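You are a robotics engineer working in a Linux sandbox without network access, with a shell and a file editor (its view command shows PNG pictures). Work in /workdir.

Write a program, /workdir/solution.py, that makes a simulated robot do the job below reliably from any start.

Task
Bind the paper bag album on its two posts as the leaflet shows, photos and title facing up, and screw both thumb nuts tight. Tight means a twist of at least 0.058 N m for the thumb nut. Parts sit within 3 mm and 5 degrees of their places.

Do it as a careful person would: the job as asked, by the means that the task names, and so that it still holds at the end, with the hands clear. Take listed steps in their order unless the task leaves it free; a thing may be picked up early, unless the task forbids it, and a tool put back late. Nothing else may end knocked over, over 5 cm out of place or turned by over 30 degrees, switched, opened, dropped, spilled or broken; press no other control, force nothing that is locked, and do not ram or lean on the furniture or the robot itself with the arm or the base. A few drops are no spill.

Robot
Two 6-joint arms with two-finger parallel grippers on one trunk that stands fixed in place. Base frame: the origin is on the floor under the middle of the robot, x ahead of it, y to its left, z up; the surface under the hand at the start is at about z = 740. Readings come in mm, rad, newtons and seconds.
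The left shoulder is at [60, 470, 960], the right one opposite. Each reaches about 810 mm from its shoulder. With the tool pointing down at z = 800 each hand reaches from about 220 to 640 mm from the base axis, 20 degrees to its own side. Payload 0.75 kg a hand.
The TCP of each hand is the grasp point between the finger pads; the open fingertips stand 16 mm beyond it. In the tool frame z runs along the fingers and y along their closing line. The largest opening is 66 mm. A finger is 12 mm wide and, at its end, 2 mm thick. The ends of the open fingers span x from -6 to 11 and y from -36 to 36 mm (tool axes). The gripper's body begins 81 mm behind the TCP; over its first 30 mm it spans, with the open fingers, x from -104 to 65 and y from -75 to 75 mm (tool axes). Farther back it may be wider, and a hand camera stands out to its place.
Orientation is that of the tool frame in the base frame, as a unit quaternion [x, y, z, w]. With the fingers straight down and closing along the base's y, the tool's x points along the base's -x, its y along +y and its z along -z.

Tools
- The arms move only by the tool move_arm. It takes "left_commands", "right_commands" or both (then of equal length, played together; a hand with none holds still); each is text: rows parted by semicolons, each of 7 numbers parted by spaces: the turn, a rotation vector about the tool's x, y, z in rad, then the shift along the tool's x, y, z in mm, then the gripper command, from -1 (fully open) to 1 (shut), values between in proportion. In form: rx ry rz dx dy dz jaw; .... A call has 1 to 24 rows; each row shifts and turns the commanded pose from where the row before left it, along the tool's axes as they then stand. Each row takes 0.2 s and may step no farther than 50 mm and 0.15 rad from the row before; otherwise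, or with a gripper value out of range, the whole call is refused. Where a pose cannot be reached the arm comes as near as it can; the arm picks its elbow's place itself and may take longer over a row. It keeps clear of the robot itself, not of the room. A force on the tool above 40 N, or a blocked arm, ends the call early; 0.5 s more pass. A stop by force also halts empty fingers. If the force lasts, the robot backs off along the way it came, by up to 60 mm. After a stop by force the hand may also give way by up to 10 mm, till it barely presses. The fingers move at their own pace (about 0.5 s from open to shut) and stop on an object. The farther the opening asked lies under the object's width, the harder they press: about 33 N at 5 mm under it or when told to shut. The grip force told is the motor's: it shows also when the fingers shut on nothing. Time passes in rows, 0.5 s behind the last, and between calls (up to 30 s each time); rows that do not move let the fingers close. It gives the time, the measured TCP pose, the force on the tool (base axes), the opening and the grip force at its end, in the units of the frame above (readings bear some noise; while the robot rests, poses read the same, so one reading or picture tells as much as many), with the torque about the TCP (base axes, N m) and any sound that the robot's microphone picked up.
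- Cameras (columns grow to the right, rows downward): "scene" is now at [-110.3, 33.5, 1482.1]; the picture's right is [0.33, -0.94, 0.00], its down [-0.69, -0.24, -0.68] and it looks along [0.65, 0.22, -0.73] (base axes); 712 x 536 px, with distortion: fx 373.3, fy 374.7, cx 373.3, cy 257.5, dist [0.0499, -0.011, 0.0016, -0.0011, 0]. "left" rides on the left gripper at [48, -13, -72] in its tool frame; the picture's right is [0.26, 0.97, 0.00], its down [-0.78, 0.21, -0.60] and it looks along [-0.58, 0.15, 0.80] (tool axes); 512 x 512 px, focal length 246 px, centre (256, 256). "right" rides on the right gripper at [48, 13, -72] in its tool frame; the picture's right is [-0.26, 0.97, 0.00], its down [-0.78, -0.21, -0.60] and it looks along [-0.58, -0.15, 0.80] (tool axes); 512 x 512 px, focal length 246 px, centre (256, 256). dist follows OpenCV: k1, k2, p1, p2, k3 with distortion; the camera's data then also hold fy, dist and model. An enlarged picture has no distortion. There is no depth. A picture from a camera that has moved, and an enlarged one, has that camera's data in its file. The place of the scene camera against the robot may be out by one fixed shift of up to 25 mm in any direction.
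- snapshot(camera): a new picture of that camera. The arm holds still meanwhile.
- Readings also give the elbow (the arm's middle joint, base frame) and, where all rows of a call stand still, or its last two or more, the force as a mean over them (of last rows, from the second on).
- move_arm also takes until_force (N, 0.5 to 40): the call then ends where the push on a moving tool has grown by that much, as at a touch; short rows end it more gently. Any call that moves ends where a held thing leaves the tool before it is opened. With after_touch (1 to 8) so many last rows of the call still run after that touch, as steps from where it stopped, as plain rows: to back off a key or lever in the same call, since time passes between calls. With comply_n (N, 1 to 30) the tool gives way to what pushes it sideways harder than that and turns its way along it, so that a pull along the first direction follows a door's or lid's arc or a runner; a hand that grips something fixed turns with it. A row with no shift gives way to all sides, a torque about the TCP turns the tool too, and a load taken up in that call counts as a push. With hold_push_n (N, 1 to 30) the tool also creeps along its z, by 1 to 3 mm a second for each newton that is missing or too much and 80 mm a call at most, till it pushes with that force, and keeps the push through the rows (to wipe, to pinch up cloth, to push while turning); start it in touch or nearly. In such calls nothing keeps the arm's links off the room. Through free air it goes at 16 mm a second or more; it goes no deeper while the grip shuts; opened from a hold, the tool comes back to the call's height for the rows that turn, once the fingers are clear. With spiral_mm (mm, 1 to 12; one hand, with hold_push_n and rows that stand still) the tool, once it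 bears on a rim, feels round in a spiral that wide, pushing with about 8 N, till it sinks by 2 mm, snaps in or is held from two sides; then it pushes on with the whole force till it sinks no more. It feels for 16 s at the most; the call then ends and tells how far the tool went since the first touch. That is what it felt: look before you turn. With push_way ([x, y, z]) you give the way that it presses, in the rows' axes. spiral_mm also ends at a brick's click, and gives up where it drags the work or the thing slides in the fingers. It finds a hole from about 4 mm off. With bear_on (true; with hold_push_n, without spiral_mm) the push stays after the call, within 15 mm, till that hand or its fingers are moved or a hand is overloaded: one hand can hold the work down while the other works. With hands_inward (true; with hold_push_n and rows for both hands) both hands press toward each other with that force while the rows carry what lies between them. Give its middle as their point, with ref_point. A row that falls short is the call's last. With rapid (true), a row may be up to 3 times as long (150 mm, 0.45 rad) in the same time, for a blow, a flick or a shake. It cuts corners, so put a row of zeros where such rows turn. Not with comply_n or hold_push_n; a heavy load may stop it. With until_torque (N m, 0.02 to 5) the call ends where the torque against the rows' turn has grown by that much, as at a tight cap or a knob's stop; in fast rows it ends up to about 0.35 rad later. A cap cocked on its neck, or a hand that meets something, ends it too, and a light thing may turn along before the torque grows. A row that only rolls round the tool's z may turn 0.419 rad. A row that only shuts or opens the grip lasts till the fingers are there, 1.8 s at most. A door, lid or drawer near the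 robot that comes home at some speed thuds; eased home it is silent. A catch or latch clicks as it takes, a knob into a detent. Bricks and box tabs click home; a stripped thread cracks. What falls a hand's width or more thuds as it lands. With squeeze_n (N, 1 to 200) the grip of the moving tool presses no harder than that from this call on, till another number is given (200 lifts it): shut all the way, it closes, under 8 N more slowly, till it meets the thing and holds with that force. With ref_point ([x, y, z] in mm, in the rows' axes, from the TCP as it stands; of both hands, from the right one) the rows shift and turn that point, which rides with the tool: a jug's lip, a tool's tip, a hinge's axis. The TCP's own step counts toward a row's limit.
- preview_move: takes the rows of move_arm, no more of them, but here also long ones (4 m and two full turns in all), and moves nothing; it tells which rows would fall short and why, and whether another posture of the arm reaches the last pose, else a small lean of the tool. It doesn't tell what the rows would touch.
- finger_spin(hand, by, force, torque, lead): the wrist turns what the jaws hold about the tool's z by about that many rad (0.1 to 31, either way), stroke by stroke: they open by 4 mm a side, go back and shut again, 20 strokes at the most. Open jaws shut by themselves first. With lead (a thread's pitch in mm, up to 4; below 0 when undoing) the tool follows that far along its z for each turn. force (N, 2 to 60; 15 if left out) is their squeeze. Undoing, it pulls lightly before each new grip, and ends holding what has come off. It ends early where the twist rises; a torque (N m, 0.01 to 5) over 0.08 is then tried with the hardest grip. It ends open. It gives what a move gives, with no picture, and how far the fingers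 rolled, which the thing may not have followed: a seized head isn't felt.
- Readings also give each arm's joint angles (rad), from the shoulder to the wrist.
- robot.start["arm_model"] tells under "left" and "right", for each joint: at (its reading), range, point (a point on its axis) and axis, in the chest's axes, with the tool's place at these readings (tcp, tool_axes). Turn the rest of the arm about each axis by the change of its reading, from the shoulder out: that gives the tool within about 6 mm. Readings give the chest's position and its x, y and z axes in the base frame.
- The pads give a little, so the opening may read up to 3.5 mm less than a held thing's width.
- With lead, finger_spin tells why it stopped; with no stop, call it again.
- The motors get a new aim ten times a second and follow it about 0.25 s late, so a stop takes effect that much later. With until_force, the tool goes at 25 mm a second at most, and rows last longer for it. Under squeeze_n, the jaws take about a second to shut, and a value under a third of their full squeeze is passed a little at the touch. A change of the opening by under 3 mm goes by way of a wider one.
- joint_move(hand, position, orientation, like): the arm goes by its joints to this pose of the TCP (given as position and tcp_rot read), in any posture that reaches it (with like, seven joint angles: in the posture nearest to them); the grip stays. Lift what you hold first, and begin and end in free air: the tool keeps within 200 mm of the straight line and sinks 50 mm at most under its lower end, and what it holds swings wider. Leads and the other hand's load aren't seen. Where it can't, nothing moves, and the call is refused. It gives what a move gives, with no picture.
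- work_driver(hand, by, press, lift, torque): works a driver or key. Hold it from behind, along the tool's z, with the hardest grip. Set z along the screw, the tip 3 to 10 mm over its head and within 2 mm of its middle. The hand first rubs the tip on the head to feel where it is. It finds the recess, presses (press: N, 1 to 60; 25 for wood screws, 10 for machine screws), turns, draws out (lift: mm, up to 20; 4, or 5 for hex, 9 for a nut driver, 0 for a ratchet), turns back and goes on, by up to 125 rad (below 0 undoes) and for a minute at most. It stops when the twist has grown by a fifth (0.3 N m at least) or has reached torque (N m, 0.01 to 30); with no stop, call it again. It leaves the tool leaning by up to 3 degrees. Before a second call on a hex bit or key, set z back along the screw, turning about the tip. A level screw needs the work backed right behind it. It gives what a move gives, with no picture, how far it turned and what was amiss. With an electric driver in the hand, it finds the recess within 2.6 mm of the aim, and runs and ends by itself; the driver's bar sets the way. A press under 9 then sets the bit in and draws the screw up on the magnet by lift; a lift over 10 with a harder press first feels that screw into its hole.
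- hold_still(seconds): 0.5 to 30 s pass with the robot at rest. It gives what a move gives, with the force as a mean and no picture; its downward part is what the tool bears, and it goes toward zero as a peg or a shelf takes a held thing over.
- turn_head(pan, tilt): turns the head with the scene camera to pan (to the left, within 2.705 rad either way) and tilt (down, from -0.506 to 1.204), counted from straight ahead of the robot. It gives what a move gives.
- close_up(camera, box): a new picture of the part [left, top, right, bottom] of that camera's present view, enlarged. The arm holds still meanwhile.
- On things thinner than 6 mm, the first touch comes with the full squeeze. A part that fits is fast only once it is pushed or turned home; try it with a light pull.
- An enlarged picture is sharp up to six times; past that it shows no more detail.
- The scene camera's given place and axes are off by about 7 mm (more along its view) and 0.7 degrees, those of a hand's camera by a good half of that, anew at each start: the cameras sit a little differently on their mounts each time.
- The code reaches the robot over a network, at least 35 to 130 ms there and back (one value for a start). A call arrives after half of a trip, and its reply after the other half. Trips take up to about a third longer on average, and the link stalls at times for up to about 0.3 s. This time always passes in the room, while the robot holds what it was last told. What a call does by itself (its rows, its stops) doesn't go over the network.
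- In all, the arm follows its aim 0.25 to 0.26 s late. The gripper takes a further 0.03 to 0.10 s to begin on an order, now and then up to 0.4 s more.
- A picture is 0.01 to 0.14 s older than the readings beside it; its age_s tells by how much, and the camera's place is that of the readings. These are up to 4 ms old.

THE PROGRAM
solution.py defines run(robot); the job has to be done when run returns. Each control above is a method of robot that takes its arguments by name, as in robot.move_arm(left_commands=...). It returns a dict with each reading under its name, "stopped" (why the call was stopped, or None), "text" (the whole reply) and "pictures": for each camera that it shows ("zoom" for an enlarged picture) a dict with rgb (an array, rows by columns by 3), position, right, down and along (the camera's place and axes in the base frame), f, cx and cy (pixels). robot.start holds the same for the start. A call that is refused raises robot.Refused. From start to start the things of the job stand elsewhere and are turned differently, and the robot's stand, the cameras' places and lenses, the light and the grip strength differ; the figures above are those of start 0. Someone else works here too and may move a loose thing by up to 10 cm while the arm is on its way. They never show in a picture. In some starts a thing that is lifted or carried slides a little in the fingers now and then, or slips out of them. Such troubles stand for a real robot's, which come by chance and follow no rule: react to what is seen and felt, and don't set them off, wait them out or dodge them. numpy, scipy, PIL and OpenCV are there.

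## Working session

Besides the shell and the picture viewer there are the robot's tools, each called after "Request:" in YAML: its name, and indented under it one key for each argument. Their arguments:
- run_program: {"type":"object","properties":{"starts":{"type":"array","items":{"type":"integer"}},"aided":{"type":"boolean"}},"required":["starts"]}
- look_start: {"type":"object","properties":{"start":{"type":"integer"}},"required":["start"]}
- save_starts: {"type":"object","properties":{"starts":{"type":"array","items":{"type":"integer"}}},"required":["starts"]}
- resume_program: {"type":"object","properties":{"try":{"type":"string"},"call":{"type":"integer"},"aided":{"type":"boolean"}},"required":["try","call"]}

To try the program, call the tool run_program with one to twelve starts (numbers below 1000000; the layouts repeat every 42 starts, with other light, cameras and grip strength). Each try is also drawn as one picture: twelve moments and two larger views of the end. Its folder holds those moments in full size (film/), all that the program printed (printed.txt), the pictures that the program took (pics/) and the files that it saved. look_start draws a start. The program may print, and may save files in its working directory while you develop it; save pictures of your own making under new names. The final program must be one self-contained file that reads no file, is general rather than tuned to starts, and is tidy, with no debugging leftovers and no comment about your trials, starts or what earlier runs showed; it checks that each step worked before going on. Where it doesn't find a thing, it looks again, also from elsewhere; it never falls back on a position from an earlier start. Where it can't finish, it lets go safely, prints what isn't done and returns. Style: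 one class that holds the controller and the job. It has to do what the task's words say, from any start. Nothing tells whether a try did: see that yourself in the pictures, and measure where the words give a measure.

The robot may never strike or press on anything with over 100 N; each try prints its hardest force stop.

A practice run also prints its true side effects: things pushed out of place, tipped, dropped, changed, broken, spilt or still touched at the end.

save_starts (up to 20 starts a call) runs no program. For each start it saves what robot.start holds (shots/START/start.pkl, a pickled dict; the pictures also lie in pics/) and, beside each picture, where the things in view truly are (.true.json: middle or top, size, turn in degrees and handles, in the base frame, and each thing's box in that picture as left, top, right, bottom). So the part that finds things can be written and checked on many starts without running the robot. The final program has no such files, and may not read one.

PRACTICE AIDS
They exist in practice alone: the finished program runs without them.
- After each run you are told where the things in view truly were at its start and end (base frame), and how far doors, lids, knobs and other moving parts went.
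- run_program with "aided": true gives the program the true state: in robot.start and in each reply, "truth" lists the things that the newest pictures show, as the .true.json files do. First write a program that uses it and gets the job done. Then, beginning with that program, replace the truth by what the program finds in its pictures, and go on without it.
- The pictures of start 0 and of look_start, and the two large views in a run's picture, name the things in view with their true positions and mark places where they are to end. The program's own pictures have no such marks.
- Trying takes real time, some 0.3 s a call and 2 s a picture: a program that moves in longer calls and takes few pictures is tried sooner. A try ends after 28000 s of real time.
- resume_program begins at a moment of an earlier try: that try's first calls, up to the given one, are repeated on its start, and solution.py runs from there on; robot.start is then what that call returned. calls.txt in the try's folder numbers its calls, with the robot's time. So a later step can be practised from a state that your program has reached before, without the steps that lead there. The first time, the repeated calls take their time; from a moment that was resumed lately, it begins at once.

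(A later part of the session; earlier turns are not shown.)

```bash
cd /workdir; cat src/50_grip.py src/60_hold.py src/75_loose.py
```

```text
# Half sizes. A strip's and a nut's own frame lies in its middle, z up, a strip's x along it.
STRIP, NUT = np.array([55.0, 8.0, 2.0]), np.array([9.0, 9.0, 6.5])
#FUNC
def part(kind, middle, axes=np.eye(3)):
    return SimpleNamespace(kind=kind, middle=np.array(middle, float), axes=axes)


def bounds(thing):
    """An upright box round a strip or a nut."""
    if thing.kind == 'nut':
        return box(thing.middle, [9, 9, 9 - 2.5 * thing.axes[2, 2] ** 8])
    return box(thing.middle, STRIP + 55 * abs(thing.axes[2, 0]) * Z, np.arctan2(thing.axes[1, 0], thing.axes[0, 0]))
class Part:
    # -------------------------------------------------------- choosing a grip

    def grips(self, kind, shut):
        """Ways to hold a strip or a nut: its middle and axes in the tool's frame, how awkward each is,
        and how much more so for setting it on the posts, when the camera has to see it well.

        The thing may lie askew between the open fingers; it turns straight as they shut.
        """
        pad = np.array([3.5, 0, 16])
        if kind == 'strip':
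            tilt, skew, along = lattice(np.radians([-48, -40, -32, -24, -16, -8, 0, 8, 16, 24, 30, 35, 39]),
                                        np.arange(-3, 4) * 0.3, np.arange(-48, 49, 8)).T
            askew = skew * (not shut)
            axes = about(Y, -tilt) @ about(X, np.pi) @ about(Z, askew)
            up = axes[..., 2]
            middle = pad - (3.5 * abs(up[:, :1]) - 2) * up - along[:, None] * axes[..., 0]
            awkward = abs(tilt) * 2 + abs(skew) * 15 * (1 + 2 * self.misses) + (along / 30) ** 2
            seen = np.all([in_view(arm.camera, holes(part(kind, middle, axes)), 22) for arm in self.arms], (0, 2))
            blind = np.where(seen & (tilt > -0.45) & (abs(along) < 41), abs(tilt - 0.35) * 5, np.inf)
            opening = 23 + 8 * abs(askew) + 18 * askew ** 2
        else:
            tilts = np.r_[-54, -51, -45, -40, -35, -30:-8:3, -5, 0, 10, 20, 25, 30, 36, 39]
            tilts = np.r_[tilts, (tilts + 360) % 360 - 180, -110, -90, -70, 70, 90, 110]
            tilt, skew, aside = lattice(np.radians(tilts), np.arange(-2, 3) * 0.19, [-2.5, 0, 2.5]).T
            askew = skew * (not shut)
            axes = about(Y, -tilt) @ about(X, np.pi + askew)
            middle = pad - np.outer(3.5 - 23 * askew ** 2, Z) + np.outer(aside, X)
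            awkward = abs(tilt) + abs(skew) * 20 + abs(aside)
            blind = np.where((abs(tilt - 0.45) < 0.3) & (skew == 0), abs(tilt - 0.55) * 9, np.inf)
            opening = np.full(len(tilt), 25.0)
        return SimpleNamespace(middle=middle, axes=axes, awkward=awkward, blind=blind, skew=skew, opening=opening)

    def reach_cost(self, arm, tcp, axes, opening, without=()):
        """How awkward these tool poses are, with the way down to them; infinite where they can't be had."""
        shape, tcp, axes = tcp.shape[:-1], tcp.reshape(-1, 3), axes.reshape(-1, 3, 3)
        low, high = self.solve(arm, tcp + 1.5 * Z, axes), self.solve(arm, tcp + 35 * Z, axes)
        margin = np.minimum(np.minimum(low, high) - JOINT_LOW, JOINT_HIGH - np.maximum(low, high))
        cost = (np.maximum(1 - margin / [0.3, 0.3, 0.6, 0.4, 0.3, 0.4], 0) ** 2).sum(1) * 8
        good = np.nonzero((margin > [0.1, 0.02, 0.1, 0.1, 0.1, 0.1]).all(1))[0]
        for q, room in ((low, 0), (high, 3)):
            good = good[self.clearance(arm, q[good], opening, without, mate_at=PARKED) > room]
        return np.where(np.isin(np.arange(len(cost)), good), cost, np.inf).reshape(shape)

    def ways_to_hold(self, thing, grips, without):
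        """For each arm and grip, the cost of holding a thing that lies so, and the best of its like poses."""
        first, count = thing.axes, 2 if thing.kind == 'strip' else 36
        if thing.kind == 'nut' and abs(first[2, 2]) < 0.97:
            first, count = frame(first[:, 2], np.cross(Z, first[:, 2])), 2
        alike = first @ about(Z, np.arange(count) * 2 * np.pi / count)
        tool = alike @ grips.axes.transpose(0, 2, 1)[:, None]
        tcp = thing.middle - apply(tool, grips.middle[:, None])
        cost = np.full((2, *tcp.shape[:2]), np.inf)
        for opening in np.unique(grips.opening):
            some = grips.opening == opening
            cost[:, some] = [self.reach_cost(arm, tcp[some], tool[some], opening, without) for arm in self.arms]
        return cost.min(-1), alike[cost.argmin(-1)]

    def resting_places(self, thing, name=None):
        """Poses on the free mat in which a loose thing may be put down to be gripped anew."""
        others = self.obstacles(['board', 'table', name])
        spots = lattice(np.arange(-130, 131, 20), np.arange(-130, 311, 20), [MAT + 2])
        room = distances(spots, others)
        chosen = []
        for spot in spots[np.argsort(-room)][:(room > 30).sum()]:
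            if all(norm(spot - other) > 75 for other in chosen):
                chosen.append(spot)
        for x, y, _ in chosen[:7]:
            if thing.kind == 'nut':
                yield part('nut', [x, y, MAT + NUT[2]], about(X, np.pi * (thing.axes[2, 2] < -0.9)))
            for yaw in np.arange(8) * np.pi / 8:
                line = [x, y, MAT + STRIP[2]] + np.linspace(-55, 55, 13)[:, None] * about(Z, yaw)[:, 0]
                if thing.kind == 'nut':
                    yield part('nut', [x, y, MAT + NUT[0]], about(Z, 2 * yaw) @ about(Y, np.pi / 2))
                elif distances(line, others).min() > 20 and (abs(line[:, :2]) < BOARD).all():
                    yield part('strip', line[6], about(Z, yaw))

    def plan_carry(self, name, goal, halts, direct=True):
        """The first leg of the best way to bring a loose thing to a goal pose, with halts to change the grip."""
        thing = self.loose[name]
        wide, shut = self.grips(thing.kind, False), self.grips(thing.kind, True)
        take, taken = self.ways_to_hold(thing, wide, [name])
        give, given = self.ways_to_hold(goal, shut, [name, 'post0', 'post1'])
        take = take + shut.awkward + 2 * max(self.misses - 1, 0) * self.chance.random(take.shape)
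        give = give + shut.blind
        some, stops = np.arange(take.shape[1]), [(goal, give, given)]
        total, which = take + give, np.zeros(take.shape, int)
        if halts and np.isfinite(take.min()) and (total.min() > 10 or not direct):
            some = np.unique([np.argsort(cost, axis=1)[:, :10] for cost in (take, give + shut.awkward)])
            if thing.kind == 'nut' and thing.axes[2, 2] < 0.9:
                some = np.union1d(some, np.nonzero(shut.skew == 0)[0])
            grips = SimpleNamespace(**{key: values[some] for key, values in vars(shut).items()})
            take, taken, stops = take[:, some], taken[:, some], [(goal, give[:, some], given[:, some])]
            stops += [(place, *self.ways_to_hold(place, grips, [name])) for place in self.resting_places(thing, name)]
            hold = np.array([cost for _, cost, _ in stops])
            rest = np.r_[0, np.full(len(stops) - 1, np.inf)][:, None, None]
            for _ in range(halts):
                rest[1:, 0, 0] = 7 + (hold[1:] + grips.awkward + (hold + rest).min(0)).min((1, 2))
            rest[0] = 0 if direct else np.inf
            total, which = take + (hold + rest).min(0), (hold + rest).argmin(0)
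        side, grip = np.unravel_index(total.argmin(), total.shape)
        (place, _, placed), index = stops[which[side, grip]], some[grip]
        return SimpleNamespace(cost=total.min(), name=name, arm=self.arms[side], final=place is goal,
                               opening=wide.opening[index], wide=part(thing.kind, wide.middle[index], wide.axes[index]),
                               shut=part(thing.kind, shut.middle[index], shut.axes[index]),
                               taken=changed(thing, axes=taken[side, grip]), placed=changed(place, axes=placed[side, grip]))
PAD = np.array([3.5, 0.0, 12.0])
# How far a held part may be from where it is thought to be: along its own axes, then about them.
SLACK = {'sheet': np.array([3, 3, 0.8, 0.025, 0.025, 0.1]), 'strip': np.array([4, 0.5, 0.8, 0.04, 0.07, 0.02])}
#FUNC
def tool_for(thing, held):
    """The tool's pose that gives a held thing this pose."""
    axes = thing.axes @ held.axes.T
    return thing.middle - axes @ held.middle, axes


def corners(kind):
    """Points on a part's outline, in its own frame."""
    if kind == 'sheet':
        return lattice(np.linspace(-58, 58, 7), np.linspace(-115, 11, 7), [-3, 3])
    return lattice(np.linspace(-55, 55, 8), [-8, 8], [-2]) if kind == 'strip' else lattice([-7, 7], [-7, 7], [-6, 6])
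class Part:
    # ------------------------------------------------------------ held things

    def carried(self, arm):
        """The pose of what the hand holds."""
        tcp, axes = self.pose(arm)
        return part(arm.held.kind, tcp + axes @ arm.held.middle, axes @ arm.held.axes)

    def attach(self, arm, thing):
        """Notes that the hand holds a thing that has this pose now."""
        tcp, axes = self.pose(arm)
        arm.held = part(thing.kind, (thing.middle - tcp) @ axes, axes.T @ thing.axes)

    def width(self, arm):
        return self.now[arm.name + '_grip_width']

    def grasp(self, arm, force):
        """Shuts the fingers and gives the width of what they hold."""
        arm.gripped = self.set_jaws(arm, 0, 1, squeeze_n=force)
        return arm.gripped

    def ungrasp(self, arm, width):
        arm.held = None
        self.set_jaws(arm, width, 1)

    def fix_load(self, arm, eye, reach=8):
        """Finds how the held sheet or strip lies in the fingers, by the camera of the given arm."""
        thing, (tcp, axes) = self.carried(arm), self.pose(arm)
        pivot, tries, found = tcp + axes @ PAD, [(reach, 1, 0), (22, 3, 0)], []
        if thing.kind == 'sheet':
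            tries[1:] = [(45, 3, swing) for swing in (0, 0.4, -0.4, 0.8, -0.8)]
        for reach, slack, swing in tries:
            swung = about(thing.axes[:, 2], swing)
            guess = part(thing.kind, pivot + swung @ (thing.middle - pivot), swung @ thing.axes)
            found.append(self.see_holes(self.zoom(eye, holes(guess), reach + 5), guess, pivot, SLACK[thing.kind] * slack, reach))
            if found[-1][1] > 0.42:
                break
        seen, fit = max(found, key=lambda each: each[1])
        if fit < 0.33:
            raise Trouble('the holes of the held %s were not seen' % thing.kind)
        self.attach(arm, seen)

    def can_give(self, arm, goal):
        """Whether the hand, as it holds its load, has room to bring it to a pose on the posts."""
        posture = self.solve(arm, *tool_for(goal, arm.held))
        return self.clearance(arm, posture, without=('post0', 'post1', 'stack'))[0] > -8

    def seat(self, kind, z, tilt=0.0):
        """The pose of a sheet or a strip with its holes round the posts."""
        along = self.posts[1] - self.posts[0]
        return part(kind, [*self.posts.mean(0)[:2], z], about(Z, np.arctan2(along[1], along[0])) @ about(X, -tilt))

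    def align(self, arm, goal, **limits):
        return self.settle(arm, goal.middle, goal.axes @ arm.held.axes.T, arm.held.middle, **limits)

    def lower(self, arm, z):
        """Lowers the held part's middle to a height by the shoulder."""
        return self.sink(arm, arm.held.middle, self.carried(arm).middle[2] - z)
#FUNC
class Part:
    # ----------------------------------------------------------- loose things

    def choose(self, names, goal, direct=True):
        """The plan for the one of these loose things that is easiest to bring to a goal, if need be by a tight way."""
        for halts, self.caution, dearest in ((0, 1.0, 10), (2, 1.0, 1e3), (2, 0.2, 1e3), (2, -0.6, 1e3))[not direct:]:
            plans = [self.plan_carry(name, goal, halts, direct) for name in names]
            self.caution, plan = 1.0, min(plans, key=lambda plan: plan.cost, default=None)
            if plan is not None and plan.cost < dearest:
                return plan
        return None

    def approach(self, plan):
        """Brings the open hand over a loose thing and looks whether it still lies there."""
        arm, strip = plan.arm, plan.taken.kind == 'strip'
        self.park(self.other(arm))
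        self.set_jaws(arm, plan.opening, 1)
        tcp, axes = tool_for(plan.taken, plan.wide)
        self.travel(arm, self.solve(arm, tcp + 35 * Z, axes))
        self.look(arm)
        view = self.zoom(arm, self.outline_of(self.eye(arm), plan.taken)[:, 0], 12)
        seen, fit, share = self.see_loose(view, plan.taken, 5 if strip else 3, 0.06 * strip, [plan.name])
        if share < 0.3:
            return True
        plan.taken = seen
        if strip:
            return fit > 0.45 and self.is_white(view, seen)
        return fit > 0.28 and (norm(at_height(view, self.brass(view), seen.middle[2]) - seen.middle) < 10).any()

    def take(self, plan):
        """Grips a loose thing and lifts it; tells whether it is held."""
        arm, thing, point = plan.arm, plan.taken, plan.wide.middle
        tcp, axes = tool_for(thing, plan.wide)

        def height():
            return self.slopes(arm, point)[1][2] - thing.middle[2]

        self.glide(arm, tcp + 16 * Z, axes, pace=0.4)
        if height() < 28:
            self.settle(arm, thing.middle + 16 * Z, axes, point, 1.5, (-4, 4), tries=2)
            self.glide(arm, tcp + 2 * Z, axes, pace=0.2)
        if height() < 12:
            self.settle(arm, thing.middle, axes, point, 1.5, (0, 6), (0.04, 0.04, 0.03), tries=2)
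            self.sink(arm, point, height() + (thing.kind == 'strip'))
        if height() > 8 or not 12 < self.grasp(arm, 14) < (17.3 if thing.kind == 'strip' else 23):
            self.release(arm, plan.opening)
            return False
        self.attach(arm, thing)
        middle = plan.shut.middle + (arm.held.middle - point) * [1, 0, 1]
        arm.held = part(thing.kind, middle, arm.held.axes @ plan.wide.axes.T @ plan.shut.axes)
        self.glide(arm, tcp + (35 if tcp[2] < 800 else max(880 - tcp[2], 25)) * Z, axes, pace=0.4)
        return True

    def release(self, arm, width):
        """Opens the fingers and lifts them clear."""
        self.ungrasp(arm, width)
        tcp, _ = self.pose(arm)
        self.glide(arm, tcp + (35 if tcp[2] < 800 else max(890 - tcp[2], 25)) * Z, pace=0.5)

    def put_down(self, arm, place):
        tcp, axes = tool_for(place, arm.held)
        self.travel(arm, self.solve(arm, tcp + 35 * Z, axes))
        self.look(arm)
        self.glide(arm, tcp + 3 * Z, axes, pace=0.3)
        self.lower(arm, place.middle[2] - 0.5)
        self.release(arm, 26)

    def put_aside(self, arm):
        """Lays the held strip or nut on the free mat, wherever that is handiest."""
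        grip = SimpleNamespace(middle=arm.held.middle[None], axes=arm.held.axes[None], opening=np.array([26.0]))
        found, side, held, arm.held = [], int(arm is self.right), arm.held, None
        for place in self.resting_places(changed(held, axes=DOWN @ held.axes)):
            cost, axes = self.ways_to_hold(changed(place, middle=place.middle + 2 * Z), grip, [])
            found.append((cost[side, 0], changed(place, axes=axes[side, 0])))
        arm.held, (cost, place) = held, min(found, key=lambda each: each[0])
        if not np.isfinite(cost):
            raise Trouble('there is no place to put a %s down' % held.kind)
        self.put_down(arm, place)

    def carry(self, plan):
        """Takes a loose thing and, if the plan is only a first leg, puts it down again; tells whether it is held."""
        self.misses += 1
        try:
            taken = self.approach(plan) and self.take(plan)
        finally:
            del self.loose[plan.name]
        self.misses *= not taken
        if taken and not plan.final:
            self.put_down(plan.arm, plan.placed)
        return plan.arm.held is not None

    def fetch(self, goal, needed):
        """Takes a strip or a nut in a grip that suits the goal; gives the arm and the pose to give the thing there."""
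        for attempt in range(8):
            if attempt or len(self.known(goal.kind)) < needed:
                self.search(goal.kind, needed)
            names = self.known(goal.kind)
            plan = self.choose([name for name in names if self.loose[name].middle[2] > 800] or names, goal)
            if (plan is None or self.misses > 3) and self.draw_board(names if plan is None else [plan.name]):
                continue
            if plan is None:
                raise Trouble('no loose %s was found within reach' % goal.kind)
            if self.carry(plan):
                return plan.arm, plan.placed
        raise Trouble('no %s could be taken' % goal.kind)

    def free_nuts(self, again):
        """Moves to the open mat any nut that the grown album would put out of reach."""
        goal = part('nut', [*self.posts[1, :2], STARTED])
        for _ in range(9):
            self.search('nut', 2)
            stack, self.things['stack'] = self.things['stack'], block(*ALBUM, 846)
            hemmed = [name for name in self.known('nut')
                      if self.loose[name].middle[0] > NEST[0][1] and self.plan_carry(name, goal, 2).cost > 14]
            self.things['stack'] = stack
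            plan = self.choose(hemmed, goal, direct=False)
            if (plan is None or self.misses > 3) and self.draw_board(hemmed):
                continue
            if plan is None:
                return
            self.carry(plan)

    def bind_strip(self, needed, again):
        if again and self.watch_posts() == 'strip':
            return self.add_layer()
        arm, placed = self.fetch(self.seat('strip', TIPS - 4), needed)
        if placed.axes[0, 0] < 0:
            arm.held.axes = arm.held.axes @ about(Z, np.pi)
        self.travel(arm, self.solve(arm, *tool_for(self.seat('strip', TIPS + 16), arm.held)))
        self.look(arm)
        self.thread(arm, arm, 0)
        self.glide(arm, *tool_for(self.seat('strip', min(self.top + 8, TIPS - 6)), arm.held), pace=0.25, learn=False)
        self.release(arm, 24)
        if arm is self.right:
            self.park(arm)
        if self.watch_posts() != 'strip':
            raise Trouble('a strip does not lie on the posts')
        self.add_layer()
```

```bash
cd /workdir; cat src/70_sheets.py src/80_nuts.py
```

```text
#FUNC
class Part:
    # ------------------------------------------------------- pages and cover

    def plan_sheet(self, slot):
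        """A sheet as it stands in the rack, and how the right hand holds it best: by its free corner."""
        arm, cover = self.right, slot == 4
        sheet = part('sheet', [SLOTS[slot], RACK, 770 if cover else 767], np.stack([Y, -Z, -X], 1))
        slant, side = lattice(np.radians(np.arange(45, 81, 2.5)), [1, -1]).T
        axes = frame(np.outer(np.sin(slant), Y) - np.outer(np.cos(slant), Z), np.outer(side, X))
        tcp = sheet.middle + [0, -45 if cover else -42, 103 if cover else 100] + 0 * axes[..., 2]
        grips = [part('sheet', (sheet.middle - p) @ R, R.T @ sheet.axes) for p, R in zip(tcp, axes)]
        seat = self.seat('sheet', TIPS - 4, 0.12)
        over, turned = map(np.array, zip(*[tool_for(seat, grip) for grip in grips]))
        costs = [self.reach_cost(arm, tcp, axes, 28, ['sheet%d' % slot]), self.reach_cost(arm, over, turned, 12, ['stack']),
                 self.reach_cost(arm, over - 40 * turned[..., 2], turned, 12)]
        cost = np.convolve(np.minimum(costs, 30).sum(0), [0.03, 0, 1, 0, 0.03], 'same') + 6 * abs(slant - 1.05) - side
        return sheet, grips[cost.argmin()]

    def watch_posts(self):
        """Sets the left camera over the posts, measures them and tells what lies uppermost between them."""
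        points = np.vstack([self.posts + [0, 6, 0], self.posts + [0, -26, 24]])
        if self.left.jaw > -1:
            self.set_jaws(self.left, OPENING, 1)
        for distance, leeway in ((165, 0.3), (200, 0.8), (140, 0.6)):
            posture = self.viewpoint(self.left, points, distance, unit(Z + 0.25 * Y), leeway, ('post0', 'post1'))
            if posture is not None:
                self.travel(self.left, posture)
                self.look(self.left)
                uppermost = self.fix_posts(self.left)
                if uppermost:
                    return uppermost
        raise Trouble('the posts were not seen')

    def fix_posts(self, eye):
        view = self.zoom(eye, self.posts, 14)
        posts, fit = self.see_posts(view, 4)
        if fit < 0.25:
            return None
        self.posts = posts
        beside = posts[:, None] + lattice([-14, -10, -7, 7, 10, 14], [-3, 0, 3], [self.top + 2 - TIPS])
        tints = cv2.remap(tint_of(view), project(view, beside).astype(np.float32), None, cv2.INTER_LINEAR)
        kinds = np.where(tints[..., 1] < -0.3, 'page', np.where(tints[..., 0] > 0.17, 'cover', 'strip'))
        near, far = [max(('page', 'cover', 'strip'), key=lambda kind: (each == kind).sum()) for each in kinds]
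        return near if near == far else 'askew'

    def draw_sheet(self, slot):
        """Takes a sheet out of the rack."""
        if 'sheet%d' % slot not in self.things:
            raise Trouble('a sheet was lost on its way')
        arm, (sheet, grip), self.drawn = self.right, self.plan_sheet(slot), slot
        tcp, axes = tool_for(sheet, grip)
        self.set_jaws(arm, 30, 1)
        self.travel(arm, self.solve(arm, tcp - 50 * axes[:, 2], axes))
        self.look(arm)
        self.glide(arm, tcp, axes, pace=0.5)
        self.settle(arm, tcp, axes, np.zeros(3), 1.2, (-2, 2), tries=2)
        if not 0.8 < self.grasp(arm, 200) < 11:
            raise Trouble('no sheet was gripped')
        del self.things['sheet%d' % slot]
        self.attach(arm, sheet)
        self.glide(arm, tcp + 30 * Z, axes, pace=0.3)
        self.glide(arm, tcp + (50 if slot == 4 else 140) * Z, axes, pace=0.7)

    def thread(self, arm, eye, tilt):
        """Brings the holes of the held part over the posts and onto them."""
        kind = arm.held.kind
        for attempt in range(5):
            goal = self.seat(kind, TIPS + 1, tilt)
            if not self.can_give(arm, goal):
                raise Trouble('the %s has slid too far in the fingers' % kind)
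            self.align(arm, goal, within=2.5, above=(5, 12), tries=3)
            self.fix_load(arm, eye)
            self.align(arm, goal, within=0.7, above=(2.5, 11))
            self.lower(arm, TIPS - 2)
            self.glide(arm, *tool_for(self.seat(kind, TIPS - 5, tilt), arm.held), pace=0.1, learn=False)
            self.fix_load(arm, eye)
            miss = holes(self.carried(arm)) - self.posts
            if (norm(miss[:, :2]) < 3.5).all() and (miss[:, 2] < 1).all():
                return
            self.glide(arm, *tool_for(self.seat(kind, TIPS + 8, tilt), arm.held), pace=0.2, learn=False)
        raise Trouble('the holes did not go onto the posts')

    def add_layer(self):
        self.top += 4
        self.things['stack'] = block(*ALBUM, self.top + 3)

    def return_sheet(self):
        """Stands the held sheet back in its slot."""
        arm = self.right
        tcp, axes = tool_for(self.plan_sheet(self.drawn)[0], arm.held)
        self.travel(arm, self.solve(arm, tcp + 45 * Z, axes))
        self.look(arm)
        self.settle(arm, tcp + 25 * Z, axes, np.zeros(3), 0.8, (-2, 5))
        self.glide(arm, tcp + 2 * Z, axes, pace=0.2)
        self.ungrasp(arm, 30)
        self.glide(arm, tcp - 50 * axes[:, 2], axes, pace=0.4)
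        self.things['sheet%d' % self.drawn] = standing(self.drawn)

    def bind_sheet(self, number, again):
        arm, slot, (kind, tilt) = self.right, self.slots[number], ('cover', 0.15) if number == 4 else ('page', 0.1)
        if (again or not number) and self.watch_posts() == kind:
            return self.add_layer()
        if arm.held is not None and not self.can_give(arm, self.seat('sheet', TIPS + 1, tilt)):
            self.return_sheet()
        if arm.held is None:
            self.draw_sheet(slot)
        tcp, axes = tool_for(self.seat('sheet', TIPS + 24, tilt), arm.held)
        self.travel(arm, self.solve(arm, tcp - 14 * Y, axes))
        self.look(self.left)
        self.fix_load(arm, self.left, 25)
        self.thread(arm, self.left, tilt)
        self.ungrasp(arm, 14)
        tcp, axes = self.pose(arm)
        self.glide(arm, tcp - 42 * axes[:, 2], axes, pace=0.4)
        if self.fix_posts(self.left) != kind:
            raise Trouble('the %s does not lie on the posts' % kind)
        self.add_layer()
# The height of a nut's middle when it rests on a post's tip, when it has sunk to the thread, and when it is tight.
PERCHED, STARTED, SEATED, LEAD = TIPS + 6.5, TIPS + 2.8, TIPS - 2.3, 0.8
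# While it is turned: the pads' height, how much lower they are told to go to touch the cover and to press it,
# and the step of a stroke.
GRIPPED, TOUCH, PRESS, STEP = TIPS - 0.5, 4.0, 11.0, np.pi / 36
#FUNC
class Part:
    # --------------------------------------------------------------- the nuts

    def fix_post(self, view, index):
        tip = self.posts[index]
        pixels, fit = self.sightings(view, self.post_outline(view, tip, TIPS - self.top), tip, 3.5, 1)
        if fit.sum() < 0.25:
            raise Trouble('a post was not seen')
        self.posts[index] = at_height(view, pixels[0], TIPS)

    def fix_nut(self, arm, view):
        """Finds where the held nut is, by the hand's own camera."""
        nut, coarse = self.carried(arm), shrunk(view, 2)
        pixels, fit = self.sightings(coarse, self.outline_of(coarse, nut), nut.middle, 6, 1)
        if fit.sum() < 0.2:
            raise Trouble('the held nut was not seen')
        self.attach(arm, changed(nut, middle=at_height(coarse, pixels[0], nut.middle[2])))

    def set_nut(self, arm, index, axes):
        """Lowers the held nut onto a post, till it rests on the thread; once there, it is not lifted again."""
        back = -17 * unit((axes @ arm.held.axes.T)[:, 0] * [1, 1, 0])

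        def over(z, aside=0):
            return part('nut', np.r_[self.posts[index, :2], z] + aside, axes)

        self.travel(arm, self.solve(arm, *tool_for(over(PERCHED + 14, back), arm.held)))
        for attempt in range(5):
            self.look(arm)
            self.align(arm, over(PERCHED, back), within=2.5, above=(4, 10), tries=2)
            view = self.zoom(arm, [self.posts[index], self.carried(arm).middle], 15)
            self.fix_post(view, index)
            self.fix_nut(arm, view)
            if self.bore(view, changed(self.carried(arm), axes=DOWN @ axes)) > 0.3:
                raise Trouble('the held nut is upside down')
            self.align(arm, over(PERCHED), within=0.6, above=(3.5, 9), tries=8)
            self.lower(arm, STARTED - 0.5)
            for slide in range(4):
                self.lower(arm, STARTED - 1.5)
                self.fix_nut(arm, self.zoom(arm, [self.carried(arm).middle], 15))
                miss = self.carried(arm).middle - over(STARTED).middle
                if norm(miss[:2]) < 1.3 and miss[2] < 2.2 or norm(miss[:2]) > 3.5 or slide == 3:
                    break
                self.glide(arm, self.pose(arm)[0] - miss * [1, 1, 0] - Z, pace=0.1, learn=False)
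            if norm(miss[:2]) < 3.5:
                return self.release(arm, 28)
            self.glide(arm, self.pose(arm)[0] + 12 * Z, pace=0.2, learn=False)
        raise Trouble('a nut did not go onto its post')

    def on_thread(self, arm):
        """Whether the hand's load is a nut that may have caught on a post."""
        miss = self.carried(arm).middle - self.posts
        return arm.held.kind == 'nut' and norm(miss[:, :2]).min() < 3.5 and miss[0, 2] < 6

    def plan_stroke(self, middle, without):
        """The arm, and the tool's axes along the handiest stroke that turns a nut down."""
        found = []
        for tilt in np.radians([20, -20, 28, -28, -32, 36, -36, -40, 44, -44, -51]):
            axes = about(Z, -STEP * np.arange(108)) @ about(X, np.pi) @ about(Y, tilt)
            tcp = middle - axes @ PAD
            for arm in self.arms:
                cost = self.reach_cost(arm, tcp, axes, 28, without)
                cost[1:][abs(np.diff(self.solve(arm, tcp, axes), axis=0)).max(1) > 0.25] = np.inf
                for length in (9, 13, 18):
                    worst = np.lib.stride_tricks.sliding_window_view(cost, length + 1).max(1)
                    first = worst.argmin()
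                    found.append((np.log(length) - 1.2 * abs(tilt) - 0.12 * worst[first], arm, axes[first:first + length + 1]))
        worth, arm, axes = max(found, key=lambda each: each[0])
        if not np.isfinite(worth):
            raise Trouble('a nut cannot be turned from anywhere')
        return arm, axes

    def turn_nut(self, arm, middle, axes, hard):
        """One stroke and the way back, with the fingertips on the cover.

        It tells whether the nut stood still, which shows as its ribs pry the fingers open.
        """
        def postures(depth, some):
            return self.solve(arm, middle - np.outer(depth, Z) - some @ PAD, some)

        widths, depth = [self.grasp(arm, 10)], PRESS + 3 * hard
        if widths[0] > 19.5:
            widths = [self.grasp(arm, 18)]
        if not 14 < widths[0] < 20:
            raise Trouble('a nut is not on its post')
        if hard:
            self.follow(arm, postures(depth, axes[:1]), learn=False)
            widths = [self.set_jaws(arm, 0, 3, squeeze_n=200)]
        for some in np.array_split(axes[1:], 3 if hard else 1):
            self.follow(arm, postures(depth, some), 0.5 if hard else 0.9, learn=False)
            widths.append(self.width(arm))
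        self.set_jaws(arm, 27, 1)
        back = axes[np.r_[len(axes) - 1:-1:-1, 0, 0]]
        self.follow(arm, postures(np.r_[np.zeros(len(axes)), TOUCH / 2, TOUCH], back), 1.15, learn=False)
        return np.ptp(widths) > 0.55

    def screw_nut(self, index, turns):
        """Runs a nut down its post with a light grip, then turns it with the hardest; tells whether it came fast."""
        middle = np.r_[self.posts[index, :2], GRIPPED]
        arm, axes = self.plan_stroke(middle, ['post%d' % index, 'stack'])
        self.park(self.other(arm))
        self.set_jaws(arm, 27, 1)
        tcp = middle - axes[0] @ PAD
        self.travel(arm, self.solve(arm, tcp + 32 * Z, axes[0]))
        self.look(arm)
        self.glide(arm, tcp + 18 * Z, axes[0], pace=0.4)
        self.settle(arm, tcp + 18 * Z, axes[0], np.zeros(3), 1.5, (-3, 3), tries=3)
        self.glide(arm, tcp - TOUCH * Z, axes[0], pace=0.2, learn=False)
        light, still, lead = round(turns * 2 * np.pi / STEP / (len(axes) - 1)), 0, np.zeros(3)
        for count in range(light + 24):
            lead = np.clip(lead + 0.4 * (middle - self.slopes(arm, PAD)[1]) * [1, 1, 0], -8, 8)
            if count < light:
                self.turn_nut(arm, middle + lead, axes, False)
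            else:
                still = still + 1 if self.turn_nut(arm, middle + lead, axes[:10], True) else 0
            if still == 3:
                break
        self.release(arm, 27)
        self.take_up(arm)
        return still == 3

    def nut_height(self, index):
        """The height of the nut on a post, as a slanting look shows it; None if there is no nut."""
        nut = part('nut', [*self.posts[index, :2], SEATED + 2])
        arm, _ = self.look_at([nut.middle + 7 * Z], 150, ['post0', 'post1'], unit(Z + 0.9 * Y))
        if arm is None:
            raise Trouble('a post cannot be looked at')
        view = shrunk(self.zoom(arm, [nut.middle], 25), 2)
        pixels, fit = self.sightings(view, self.outline_of(view, nut), nut.middle, 6, 1)
        if fit.sum() < 0.3:
            return None
        way = rays(view, pixels[0])
        middle = view.p + way * ((nut.middle - view.p)[:2] @ way[:2]) / (way[:2] @ way[:2])
        return middle[2] if norm((middle - nut.middle)[:2]) < 3 else None

    def fasten(self, index, again):
        """Puts a nut on a post and screws it tight."""
        height = self.nut_height(index) if again else None
        if height is None:
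            arm, placed = self.fetch(part('nut', [*self.posts[index, :2], STARTED]), 1 + index)
            self.set_nut(arm, index, placed.axes)
            height = STARTED
        self.things['post%d' % index] = box([*self.posts[index, :2], TIPS], [9, 9, 10])
        firm = self.screw_nut(index, (height - SEATED) / LEAD + 0.6)
        height = self.nut_height(index)
        if not firm or height is None or height > SEATED + 2.5:
            raise Trouble('a nut did not come tight')
```

```bash
cd /workdir; cat src/45_survey.py; cat dev/front.py dev/full.py
```

```text
# The pages in the order of the leaflet, each with its red and blue against its green, beyond the mat's.
PAGES = {'red': (1.13, -0.34), 'green': (-0.28, -0.8), 'yellow': (0.27, -1.5), 'blue': (-0.37, 0.33)}
# Places that the nest, the rack or the board's edge may hide from the scene camera.
HIDDEN = ((145, 10), (165, 160), (150, -140), (110, 350), (-60, 370), (40, -130), (30, -330), (-150, -250), (-170, 60))
#FUNC
def tint_of(view):
    """For each pixel, the logs of its red and blue over its green, beyond those of the mat."""
    logs = np.log(cv2.GaussianBlur(view.rgb.astype(np.float32), (0, 0), 1.0) + 8)
    return (logs[..., [0, 2]] - logs[..., 1:2] - view.mat_tint).astype(np.float32)


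def disc(diameter):
    return cv2.getStructuringElement(cv2.MORPH_ELLIPSE, (int(diameter) | 1,) * 2)


def lying_height(axis):
    """How high a nut's middle is over what it rests on."""
    return max(radius * norm(axis[:2]) - z * axis[2] for z, radius in NUT_SHAPE)
class Part:
    # ------------------------------------------------------ finding the things

    def scene(self, points):
        """An enlarged picture of the scene camera that shows these points."""
        pixels, size = project(self.head, points), self.head.rgb.shape[1::-1]
        window = np.clip(np.r_[pixels.min(0) - 4, pixels.max(0) + 4], 0, [*size, *size]).round().astype(int)
        view = self.view_of(self.call('close_up', camera='scene', box=window.tolist())['pictures']['zoom'])
        return changed(self.head, rgb=view.rgb, f=view.f, c=view.c, edges=None)

    def find_board(self, yaws):
        """Sets the scene camera's place over the board; gives the board's place and turn in the base frame."""
        for pan in (None, 0.0, 0.35, -0.35):
            if pan is not None:
                self.call('turn_head', pan=pan, tilt=0.8)
            self.head = told = self.view_of(self.call('snapshot', camera='scene')['pictures']['scene'])
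            wide = shrunk(self.scene(lattice([200, 750], [-480, 600], [MAT])), 2.5)
            for yaw in yaws:
                back = about(Z, -yaw)
                shift, _ = self.slide_camera(changed(wide, p=back @ told.p, R=back @ told.R),
                                             -lattice(np.arange(330, 620, 4), np.arange(-300, 350, 4), [0]) @ back.T)
                self.head = changed(told, p=back @ told.p + shift, R=back @ told.R)
                found = self.locate(self.scene(lattice([-205, 205], [-115, 155], [MAT])), 0.035, 35)
                if found is not None and self.count_squares(found):
                    self.head = changed(told, p=found.p, R=found.R, mat_tint=found.mat_tint)
                    if self.board_drawn:
                        yaw = turn_of(told.R @ found.R.T)[2]
                    return (told.p - about(Z, yaw) @ found.p - shift @ back) * [0.5, 0.5, 0], yaw
        raise Trouble('the board was not found')

    def order_of_slots(self):
        """The rack's slots in the order in which their sheets are bound."""
        view = self.scene(lattice([-130, 130], [RACK - 60, RACK + 60], [760, 890]))
        patches = np.array([lattice([x - 4], RACK + np.arange(15, 46, 5), np.arange(850, 871, 5)) for x in SLOTS[:4]])
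        seen = np.median(cv2.remap(tint_of(view), project(view, patches).astype(np.float32), None, cv2.INTER_LINEAR), 1)
        order = [int(norm(seen - tint).argmin()) for tint in PAGES.values()]
        if len(set(order)) < 4:
            raise Trouble('the four pages were not told apart')
        return order + [4]

    def brass(self, view):
        """The pixels at the middles of the brass blobs that are about as large as a nut, glare and all."""
        tint, grain = tint_of(view), self.grain(view)
        mask = (tint[..., 1] + 1.3 * tint[..., 0] < -0.25) & (tint[..., 1] < -0.5) & (tint[..., 0] > 0.05)
        middles = []
        for blobs in (mask, mask | (view.rgb[..., 1] > 235)):
            blobs = cv2.morphologyEx(blobs.astype(np.uint8), cv2.MORPH_CLOSE, disc(2 / grain))
            for contour in cv2.findContours(blobs, cv2.RETR_EXTERNAL, cv2.CHAIN_APPROX_NONE)[0]:
                middle, sides, _ = cv2.minAreaRect(contour)
                sides = np.array(sides) * ((at_height(view, middle, MAT) - view.p) @ view.R[:, 2]) / view.f
                u, v, width, height = cv2.boundingRect(contour)
                if sides.min() > 4.5 and 11 < sides.max() < 38 and mask[v:v + height, u:u + width].any():
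                    middles.append(middle)
        return np.reshape(middles, (-1, 2))

    @staticmethod
    def grain(view):
        """The size of a pixel on the mat, in the middle of the picture."""
        return min(norm(at_height(view, np.array(view.rgb.shape[1::-1]) / 2, MAT) - view.p), 1000) / view.f

    def floors(self, view, pixel, height):
        """The places on the album, the mat or the table where a thing so high may be if it shows at a pixel."""
        on_album, on_mat, on_table = [at_height(view, pixel, z + height) for z in (self.top, MAT, TABLE)]
        beyond_mat = [(abs(place[:2]) - BOARD).max() for place in (on_mat, on_table)]
        fits = [(abs(on_album[:2] - [40, 0]) < [62, 70]).all() and norm((self.posts - on_album)[:, :2]).min() > 11,
                beyond_mat[0] < 3 and distances(on_mat, self.things['nest']) > 2, 3 < beyond_mat[1] < 90]
        return [place for place, fit in zip((on_album, on_mat, on_table), fits) if fit]

    def spot_nuts(self, view, ceiling):
        for pixel in self.brass(view):
            for place in self.floors(view, pixel, NUT[2]):
                if self.visible(view, place[None] + 6 * Z, [*self.loose, 'board'])[0]:
                    if place[2] < ceiling:
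                        yield part('nut', place), 0.5
                    break

    def spot_strips(self, view):
        """Strips by their two holes: dark spots in white."""
        step, spots = 0.7, lattice(np.arange(-230, 231, 10), np.arange(-410, 431, 10), [MAT + 4])
        spots = spots[in_view(view, spots) & (norm(spots - view.p) < 2.5 * (view.p[2] - MAT))]
        if not len(spots):
            return
        corner, size = spots.min(0) - [10, 10, 0], np.ptp(spots, axis=0)[:2] / step + 30
        grey, tint = [flatten(view, image, corner, step * X, step * Y, size)
                      for image in (np.log(view.rgb.astype(np.float32).mean(-1) + 12), norm(tint_of(view)))]
        grey = cv2.GaussianBlur(grey, (0, 0), 1.0)
        dark = cv2.GaussianBlur(np.minimum(cv2.morphologyEx(grey, cv2.MORPH_BLACKHAT, disc(10 / step)), 0.5), (0, 0), 2.5)
        pale = cv2.GaussianBlur((tint < 0.3).astype(np.float32), (0, 0), 5) > 0.6
        v, u = np.nonzero((dark >= cv2.dilate(dark, disc(8 / step))) & (dark > 0.12) & pale)
        points = corner + np.c_[u, v, 0 * u] * step
        points = points[self.visible(view, points + 10 * Z, [*self.loose, 'board'])]
        for i, j in zip(*np.nonzero(np.triu(abs(norm(points - points[:, None]) - 74) < 14))):
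            pixels = project(view, points[[i, j]])
            middles = self.floors(view, pixels.mean(0), 4) + [at_height(view, pixels.mean(0), 772.0)]
            fits = []
            for middle in middles:
                ends = at_height(view, pixels, middle[2])
                along = ends[1] - ends[0]
                on_rails = abs(ends[:, 0].mean() - np.mean(RAILS)) < 15 and abs(along[0]) > 55 and middle[1] > RAIL_ENDS[0]
                if abs(norm(along) - SPAN) < 3 and (middle[2] == 772) == on_rails:
                    strip = part('strip', ends.mean(0) - 2 * Z, about(Z, np.arctan2(along[1], along[0])))
                    fits.append(self.see_loose(view, strip, 2, 0.03, [*self.loose, 'rail0', 'rail1']))
            strip, fit, share = max(fits, key=lambda found: found[1], default=(None, 0, 0))
            if fit > 0.5 and share > 0.4 and self.is_white(view, strip):
                yield strip, fit * share

    def is_white(self, view, strip):
        """Whether a strip's face is evenly pale, and no darker than what lies beside it."""
        points = strip.middle + lattice(np.delete(np.arange(-49, 50, 7), [2, 12]), [-12, -4, 4, 12], [2]) @ strip.axes.T
        seen = self.visible(view, points, [*self.loose, 'rail0', 'rail1']).reshape(-1, 4)[:, 1:3].all(1)
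        pixels = project(view, points).reshape(-1, 4, 2).astype(np.float32)
        grey = np.log(cv2.remap(view.rgb, pixels, None, cv2.INTER_LINEAR).mean(-1) + 12)[seen]
        tint = norm(cv2.remap(tint_of(view), pixels, None, cv2.INTER_LINEAR))[seen]
        good = (tint[:, 1:3] < 0.35).all(1) & (grey[:, 1:3].min(1) > grey[:, [0, 3]].min(1) + 0.04)
        return seen.sum() > 3 and good.mean() > 0.6

    def note_loose(self, view, ceiling=800):
        """Enters the loose strips and nuts that a picture shows; higher than the ceiling, brass may be print."""
        for thing, worth in [*self.spot_strips(view), *self.spot_nuts(view, ceiling)]:
            thing.worth = worth
            same = [name for name, other in self.loose.items() if other.kind == thing.kind
                    and norm(other.middle - thing.middle) < 26
                    and (thing.kind == 'nut' or abs((other.middle - thing.middle) @ thing.axes[:, 1]) < 14)]
            if not same or self.loose[same[0]].worth < worth:
                self.loose[same[0] if same else '%s%d' % (thing.kind, next(self.numbers))] = thing

    def survey(self):
        """Finds the loose things anew with the scene camera."""
        for arm in self.arms:
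            self.park(arm)
        inspected = [self.loose[name] for name in self.known('nut')]
        self.loose = {name: thing for name, thing in self.loose.items()
                      if not self.visible(self.head, thing.middle[None], [name])[0]}
        for y in (-250, 20, 290):
            self.note_loose(self.scene(lattice([-205, 205], [y - 135, y + 135], [745])))
        for name, thing in self.loose.items():
            if thing.kind == 'nut':
                self.loose[name] = next((nut for nut in inspected if norm(nut.middle - thing.middle) < 5), thing)

    @staticmethod
    def bore(view, nut):
        """How sharp a step the picture has round the hole in a nut's underside."""
        mouths = nut.middle + lattice(*[np.linspace(-0.9, 0.9, 7)] * 2, [-NUT[2]]) @ nut.axes.T
        points = mouths[:, None, None] + [ring(0, 2.6 + out, nut.axes)[:, 0] for out in (-0.9, -0.3, 0.3, 0.9)]
        pixels = project(view, points).reshape(-1, 24, 2).astype(np.float32)
        soft = cv2.GaussianBlur(view.rgb[..., :2].astype(np.float32), (0, 0), 0.8)
        logs = np.log(cv2.remap(soft, pixels, None, cv2.INTER_LINEAR) + 8).reshape(-1, 4, 24, 2)
        return norm(logs[:, 2] - logs[:, 1] - (logs[:, 3] - logs[:, 0]) / 3).mean(1).max()

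    def see_nut(self, view, name):
        """How a nut lies, by its outline and its hole in a close picture; None if it isn't there."""
        pixels = self.brass(view)
        if not len(pixels):
            return None
        pixel = pixels[norm(pixels - project(view, self.loose[name].middle)).argmin()]
        coarse = shrunk(view, max(0.25 / self.grain(view), 1))

        def fitted(floor, tilt, heading):
            axes = about(Z, heading) @ about(Y, tilt)
            guess = part('nut', at_height(view, pixel, floor + lying_height(axes[:, 2])), axes)
            seen, fit = self.sightings(coarse, self.outline_of(coarse, guess), guess.middle, 4, 1)
            middle = at_height(coarse, seen[0], guess.middle[2]) if len(fit) else guess.middle
            return changed(guess, middle=middle, floor=floor, lie=np.array([tilt, heading]),
                           facing=unit(view.p - middle) @ axes[:, 2],
                           worth=1 + fit.sum() * (1 if abs(np.sin(2 * tilt)) < 0.01 else 0.9))

        def best_of(nuts):
            return max(nuts, key=lambda found: found.worth, default=None)

        nuts = []
        for place in self.floors(view, pixel, NUT[2]):
            may_lean = distances(place, self.obstacles([name, 'table'] + ['board', 'nest', 'stack', *BRACKETS] * int(place[2] > MAT))) < 14
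            tilts = np.radians([30, 50, 70, 90, 115, 145] if may_lean else [90])
            nuts += [fitted(place[2] - NUT[2], *lie) for lie in [(0, 0), (np.pi, 0), *lattice(tilts, np.arange(24) * np.pi / 12)]]
        best = best_of(nuts)
        if best is None or best.worth < (1.4 if best.floor > 800 else 1.27):
            return None
        sure = False
        if abs(best.facing) > 0.55:
            step = self.bore(view, best_of(found for found in nuts if found.facing < -0.3) or best)
            best, sure = best_of(found for found in nuts if (found.facing < 0) == (step > 0.11)), not 0.08 < step < 0.25
        if abs(np.sin(best.lie[0])) > 0.01:
            tilts = [0] if abs(np.cos(best.lie[0])) < 0.01 else np.arange(-2, 3) * 0.08
            best = best_of(fitted(best.floor, *lie) for lie in best.lie + lattice(tilts, np.arange(-3, 4) * 0.05))
        return changed(best, sure=sure)

    def look_at(self, points, distance, without=(), toward=Z):
        """Sets a hand's camera before these points; gives its arm and its picture, or None twice."""
        for arm in sorted(self.arms, key=lambda arm: norm(np.mean(points, 0) + arm.state[ORIGIN] - arm.shoulder)):
            self.park(self.other(arm))
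            posture = self.viewpoint(arm, points, distance, toward, 0.8, without)
            if posture is not None:
                self.travel(arm, posture)
                return arm, self.look(arm)
        return None, None

    def inspect(self, name):
        """Looks at a nut from close by, and at one of its ends, to learn how it lies; forgets it if it isn't there."""
        toward = unit(Z - 0.3 * X)
        for attempt in range(3):
            arm, _ = self.look_at([self.loose[name].middle + 7 * Z], 130 + 30 * attempt, [name, 'board'], toward)
            if arm is not None:
                nut = self.see_nut(self.zoom(arm, [self.loose[name].middle], 34), name)
                if nut is None:
                    break
                self.loose[name], end = nut, nut.axes[:, 2] * [1, 1, 0] + 0.3 * nut.axes[2, 2] ** 8 * Y
                if nut.sure:
                    break
                toward = unit(Z + 1.3 * end * (-1) ** (attempt + ((self.shoulder(arm) - nut.middle) @ end < 0)))
        if self.loose[name].worth < 1:
            del self.loose[name]

    def known(self, kind):
        """The names of the loose strips, or of the nuts that have been inspected."""
        return [name for name, thing in self.loose.items() if thing.kind == kind and (kind == 'strip' or thing.worth > 1)]

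    def search(self, kind, needed):
        """Looks for strips or nuts till so many are known: with the scene camera, then wherever that can't see."""
        self.survey()
        for spot in [None, *[[x, y, MAT + 8] for x, y in HIDDEN], [40, 0, self.top + 8]]:
            if spot is not None:
                arm, view = self.look_at([spot], 230, self.loose)
                if arm is not None:
                    self.note_loose(view, spot[2] + 20 if kind == 'nut' else 800)
            for name, thing in list(self.loose.items()):
                if kind == thing.kind == 'nut' and thing.worth < 1:
                    self.inspect(name)
            if len(self.known(kind)) >= needed:
                return
import sys; sys.path.insert(0,'/workdir/dev')
from devbot import *
class Front(Dev):
    def screw_nut(s,index,turns):
        s.plan_stroke(np.r_[s.posts[index,:2],GRIPPED],['post%d'%index,'stack']); return True
    def nut_height(s,i):
        h=super().nut_height(i); return h if h is None or h>STARTED+2.5 else SEATED
def run(robot):
    b=Front(robot); b.work(); b.scene_zoom([40,0,830],110); b.dump(); b.check('end')
import sys; sys.path.insert(0,'/workdir/dev')
from devbot import *
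def run(robot):
    b=Dev(robot); b.work(); b.scene_zoom([40,0,830],110); b.dump(); b.check('end')
```

```bash
cd /workdir; ls runs | tail -30; ls runs/038_start318 | grep -v pkl; grep -H "PULL\|BEARINGS" runs/038_*/out.txt | cut -c1-260
```

```text
035_start144
035_start146
035_start158
035_start160
036_start231
036_start233
037_start178
037_start194
037_start196
037_start197
037_start198
037_start199
037_start203
037_start204
037_start205
037_start206
037_start207
037_start209
038_start213
038_start226
038_start232
038_start234
038_start237
038_start274
038_start276
038_start279
038_start318
038_start321
038_start53
038_start61
calls.txt
film
film.png
out.txt
pics
printed.txt
solution.py
runs/038_start213/out.txt:7   BEARINGS [475.74 183.8    0.  ] 0.0 []
runs/038_start226/out.txt:7   BEARINGS [466.54  78.99   0.  ] 0.0 []
runs/038_start226/out.txt:148   PULL left [  8. 232. 777.] [ 0.  0. -1.]
runs/038_start226/out.txt:150   PULLED 25 [-15.95   3.4    1.99] [22.6, -2.8, -9.8] 5.9 [(array([-10.,   2., 774.]), 2.0), (array([ 30.,   3., 826.]), 2.0)]
runs/038_start226/out.txt:152   PULLED 50 [-40.48   4.72   2.74] [22.4, -3.1, -14.3] 6.2 [(array([-25.,   4., 774.]), 4.0), (array([ 14.,   6., 826.]), 4.0)]
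runs/038_start226/out.txt:154   PULLED 70.0 [-59.52   4.4    3.12] [20.6, 0.4, -8.9] 6.5 [(array([-37.,   3., 774.]), 6.0), (array([  2.,   7., 826.]), 6.0)]
runs/038_start226/out.txt:162   BEARINGS [428.17  76.78   0.  ] 4.730180207857396 []
runs/038_start232/out.txt:7   BEARINGS [521.21  25.79   0.  ] 0.0 []
runs/038_start234/out.txt:7   BEARINGS [458.69  91.69   0.  ] 0.0 []
runs/038_start234/out.txt:55   PULL left [  8. 232. 777.] [ 0.  0. -1.]
runs/038_start234/out.txt:57   PULLED 25 [-13.66   2.4    2.69] [23.4, -2.0, -9.2] 6.1 [(array([ -8.,   2., 774.]), 1.0), (array([ 32.,   3., 826.]), 1.0)]
runs/038_start234/out.txt:59   PULLED 50 [-34.35   4.35   4.67] [23.0, 0.3, -8.7] 6.1 [(array([-21.,   4., 774.]), 3.0), (array([ 19.,   6., 826.]), 3.0)]
runs/038_start234/out.txt:62   PULLED 70.0 [-50.96   1.55   2.71] [-1.5, -0.1, -0.4] 0.0 [(array([-22.,   4., 774.]), 3.0), (array([ 18.,   6., 826.]), 3.0)]
runs/038_start234/out.txt:70   BEARINGS [442.24  90.72   0.  ] 3.033202276565474 []
runs/038_start237/out.txt:7   BEARINGS [451.32  92.62   0.  ] 0.0 []
runs/038_start237/out.txt:255   PULL right [  -2.  -238.5  780. ] [ 0.  0. -1.]
runs/038_start237/out.txt:257   PULLED 25 [-14.29  -5.05   0.24] [22.2, 8.6, -10.0] 20.0 [(array([-10.,  -4., 774.]), -2.0), (array([ 30.,  -5., 826.]), -2.0)]
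runs/038_start237/out.txt:259   PULLED 50 [-35.69  -9.24   0.64] [22.5, 4.7, -9.4] 20.2 [(array([-23.,  -9., 774.]), -4.0), (array([ 17., -11., 826.]), -4.0)]
runs/038_start237/out.txt:261   PULLED 70.0 [-52.26 -10.31   1.31] [23.5, 3.7, -9.6] 20.2 [(array([-34., -10., 774.]), -5.0), (array([  6., -14., 826.]), -5.0)]
runs/038_start237/out.txt:268   BEARINGS [422.56  86.15   0.  ] -5.585006284623784 []
runs/038_start274/out.txt:7   BEARINGS [532.56  37.69   0.  ] 0.0 []
runs/038_start276/out.txt:7   BEARINGS [461.55  81.1    0.  ] 0.0 []
runs/038_start276/out.txt:48   PULL left [  8. 232. 777.] [ 0.  0. -1.]
runs/038_start276/out.txt:50   PULLED 25 [-13.05   2.89   2.38] [23.3, -3.6, -9.3] 5.9 [(array([ -8.,   3., 774.]), 1.0), (array([ 32.,   4., 826.]), 1.0)]
runs/038_start276/out.txt:52   PULLED 50 [-35.89   5.03   3.95] [22.3, -0.3, -8.7] 6.2 [(array([-22.,   5., 774.]), 3.0), (array([ 18.,   7., 826.]), 3.0)]
runs/038_start276/out.txt:55   PULLED 70.0 [-66.61  -1.08   4.12] [-3.3, 1.7, -0.4] 0.0 [(array([-31.,   4., 774.]), 5.0), (array([  9.,   7., 826.]), 5.0)]
runs/038_start276/out.txt:62   BEARINGS [428.13  85.05   0.  ] 5.041372129093724 []
runs/038_start279/out.txt:7   BEARINGS [464.97  90.67   0.  ] 0.0 []
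runs/038_start279/out.txt:242   PULL right [  -2.  -238.5  780. ] [ 0.  0. -1.]
runs/038_start279/out.txt:244   PULLED 25 [-12.77  -3.61   0.34] [23.5, 10.1, -9.4] 20.1 [(array([ -9.,  -4., 774.]), -1.0), (array([ 31.,  -5., 826.]), -2.0)]
runs/038_start279/out.txt:246   PULLED 50 [-33.27  -8.16   0.97] [23.3, 6.1, -9.8] 20.1 [(array([-21.,  -9., 774.]), -3.0), (array([ 18., -11., 826.]), -4.0)]
runs/038_start279/out.txt:248   PULLED 70.0 [-50.48 -10.23   1.4 ] [24.1, 3.6, -8.0] 20.1 [(array([-32., -11., 774.]), -5.0), (array([  8., -15., 826.]), -5.0)]
runs/038_start279/out.txt:256   BEARINGS [424.74  85.91   0.  ] -4.800034504539878 []
runs/038_start318/out.txt:7   BEARINGS [454.93  79.82   0.  ] 0.0 []
runs/038_start318/out.txt:61   PULL left [  8. 232. 777.] [ 0.  0. -1.]
runs/038_start318/out.txt:63   PULLED 25 [-16.19   2.97   0.29] [23.0, -1.9, -10.7] 5.9 [(array([-10.,   3., 774.]), 2.0), (array([ 30.,   4., 826.]), 2.0)]
runs/038_start318/out.txt:65   PULLED 50 [-38.27   4.41   1.18] [19.3, 0.1, -11.8] 6.1 [(array([-24.,   4., 774.]), 4.0), (array([ 16.,   7., 826.]), 4.0)]
runs/038_start318/out.txt:67   PULLED 70.0 [-59.53   3.55   1.57] [21.6, -2.6, -10.0] 6.5 [(array([-37.,   3., 774.]), 5.0), (array([  3.,   8., 826.]), 5.0)]
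runs/038_start318/out.txt:74   BEARINGS [422.66  78.56   0.  ] 5.25116522571651 []
runs/038_start321/out.txt:7   BEARINGS [472.03  74.5    0.  ] 0.0 []
runs/038_start321/out.txt:247   PULL right [  -2.  -238.5  780. ] [ 0.  0. -1.]
runs/038_start321/out.txt:249   PULLED 25 [-13.21  -3.4    0.21] [22.8, 9.8, -9.8] 20.2 [(array([ -9.,  -4., 774.]), -2.0), (array([ 31.,  -6., 826.]), -1.0)]
runs/038_start321/out.txt:251   PULLED 50 [-33.45  -7.63   0.71] [22.6, 5.2, -10.3] 20.2 [(array([-22.,  -9., 774.]), -3.0), (array([ 18., -12., 826.]), -3.0)]
runs/038_start321/out.txt:253   PULLED 70.0 [-51.31  -9.46   1.43] [17.8, 0.3, -3.6] 20.5 [(array([-33., -11., 774.]), -5.0), (array([  7., -15., 826.]), -5.0)]
runs/038_start321/out.txt:260   BEARINGS [429.14  70.73   0.  ] -4.844870684426604 []
runs/038_start53/out.txt:7   BEARINGS [471.12 188.95   0.  ] 0.0 []
runs/038_start61/out.txt:7   BEARINGS [459.41 -16.93   0.  ] 0.0 []
```

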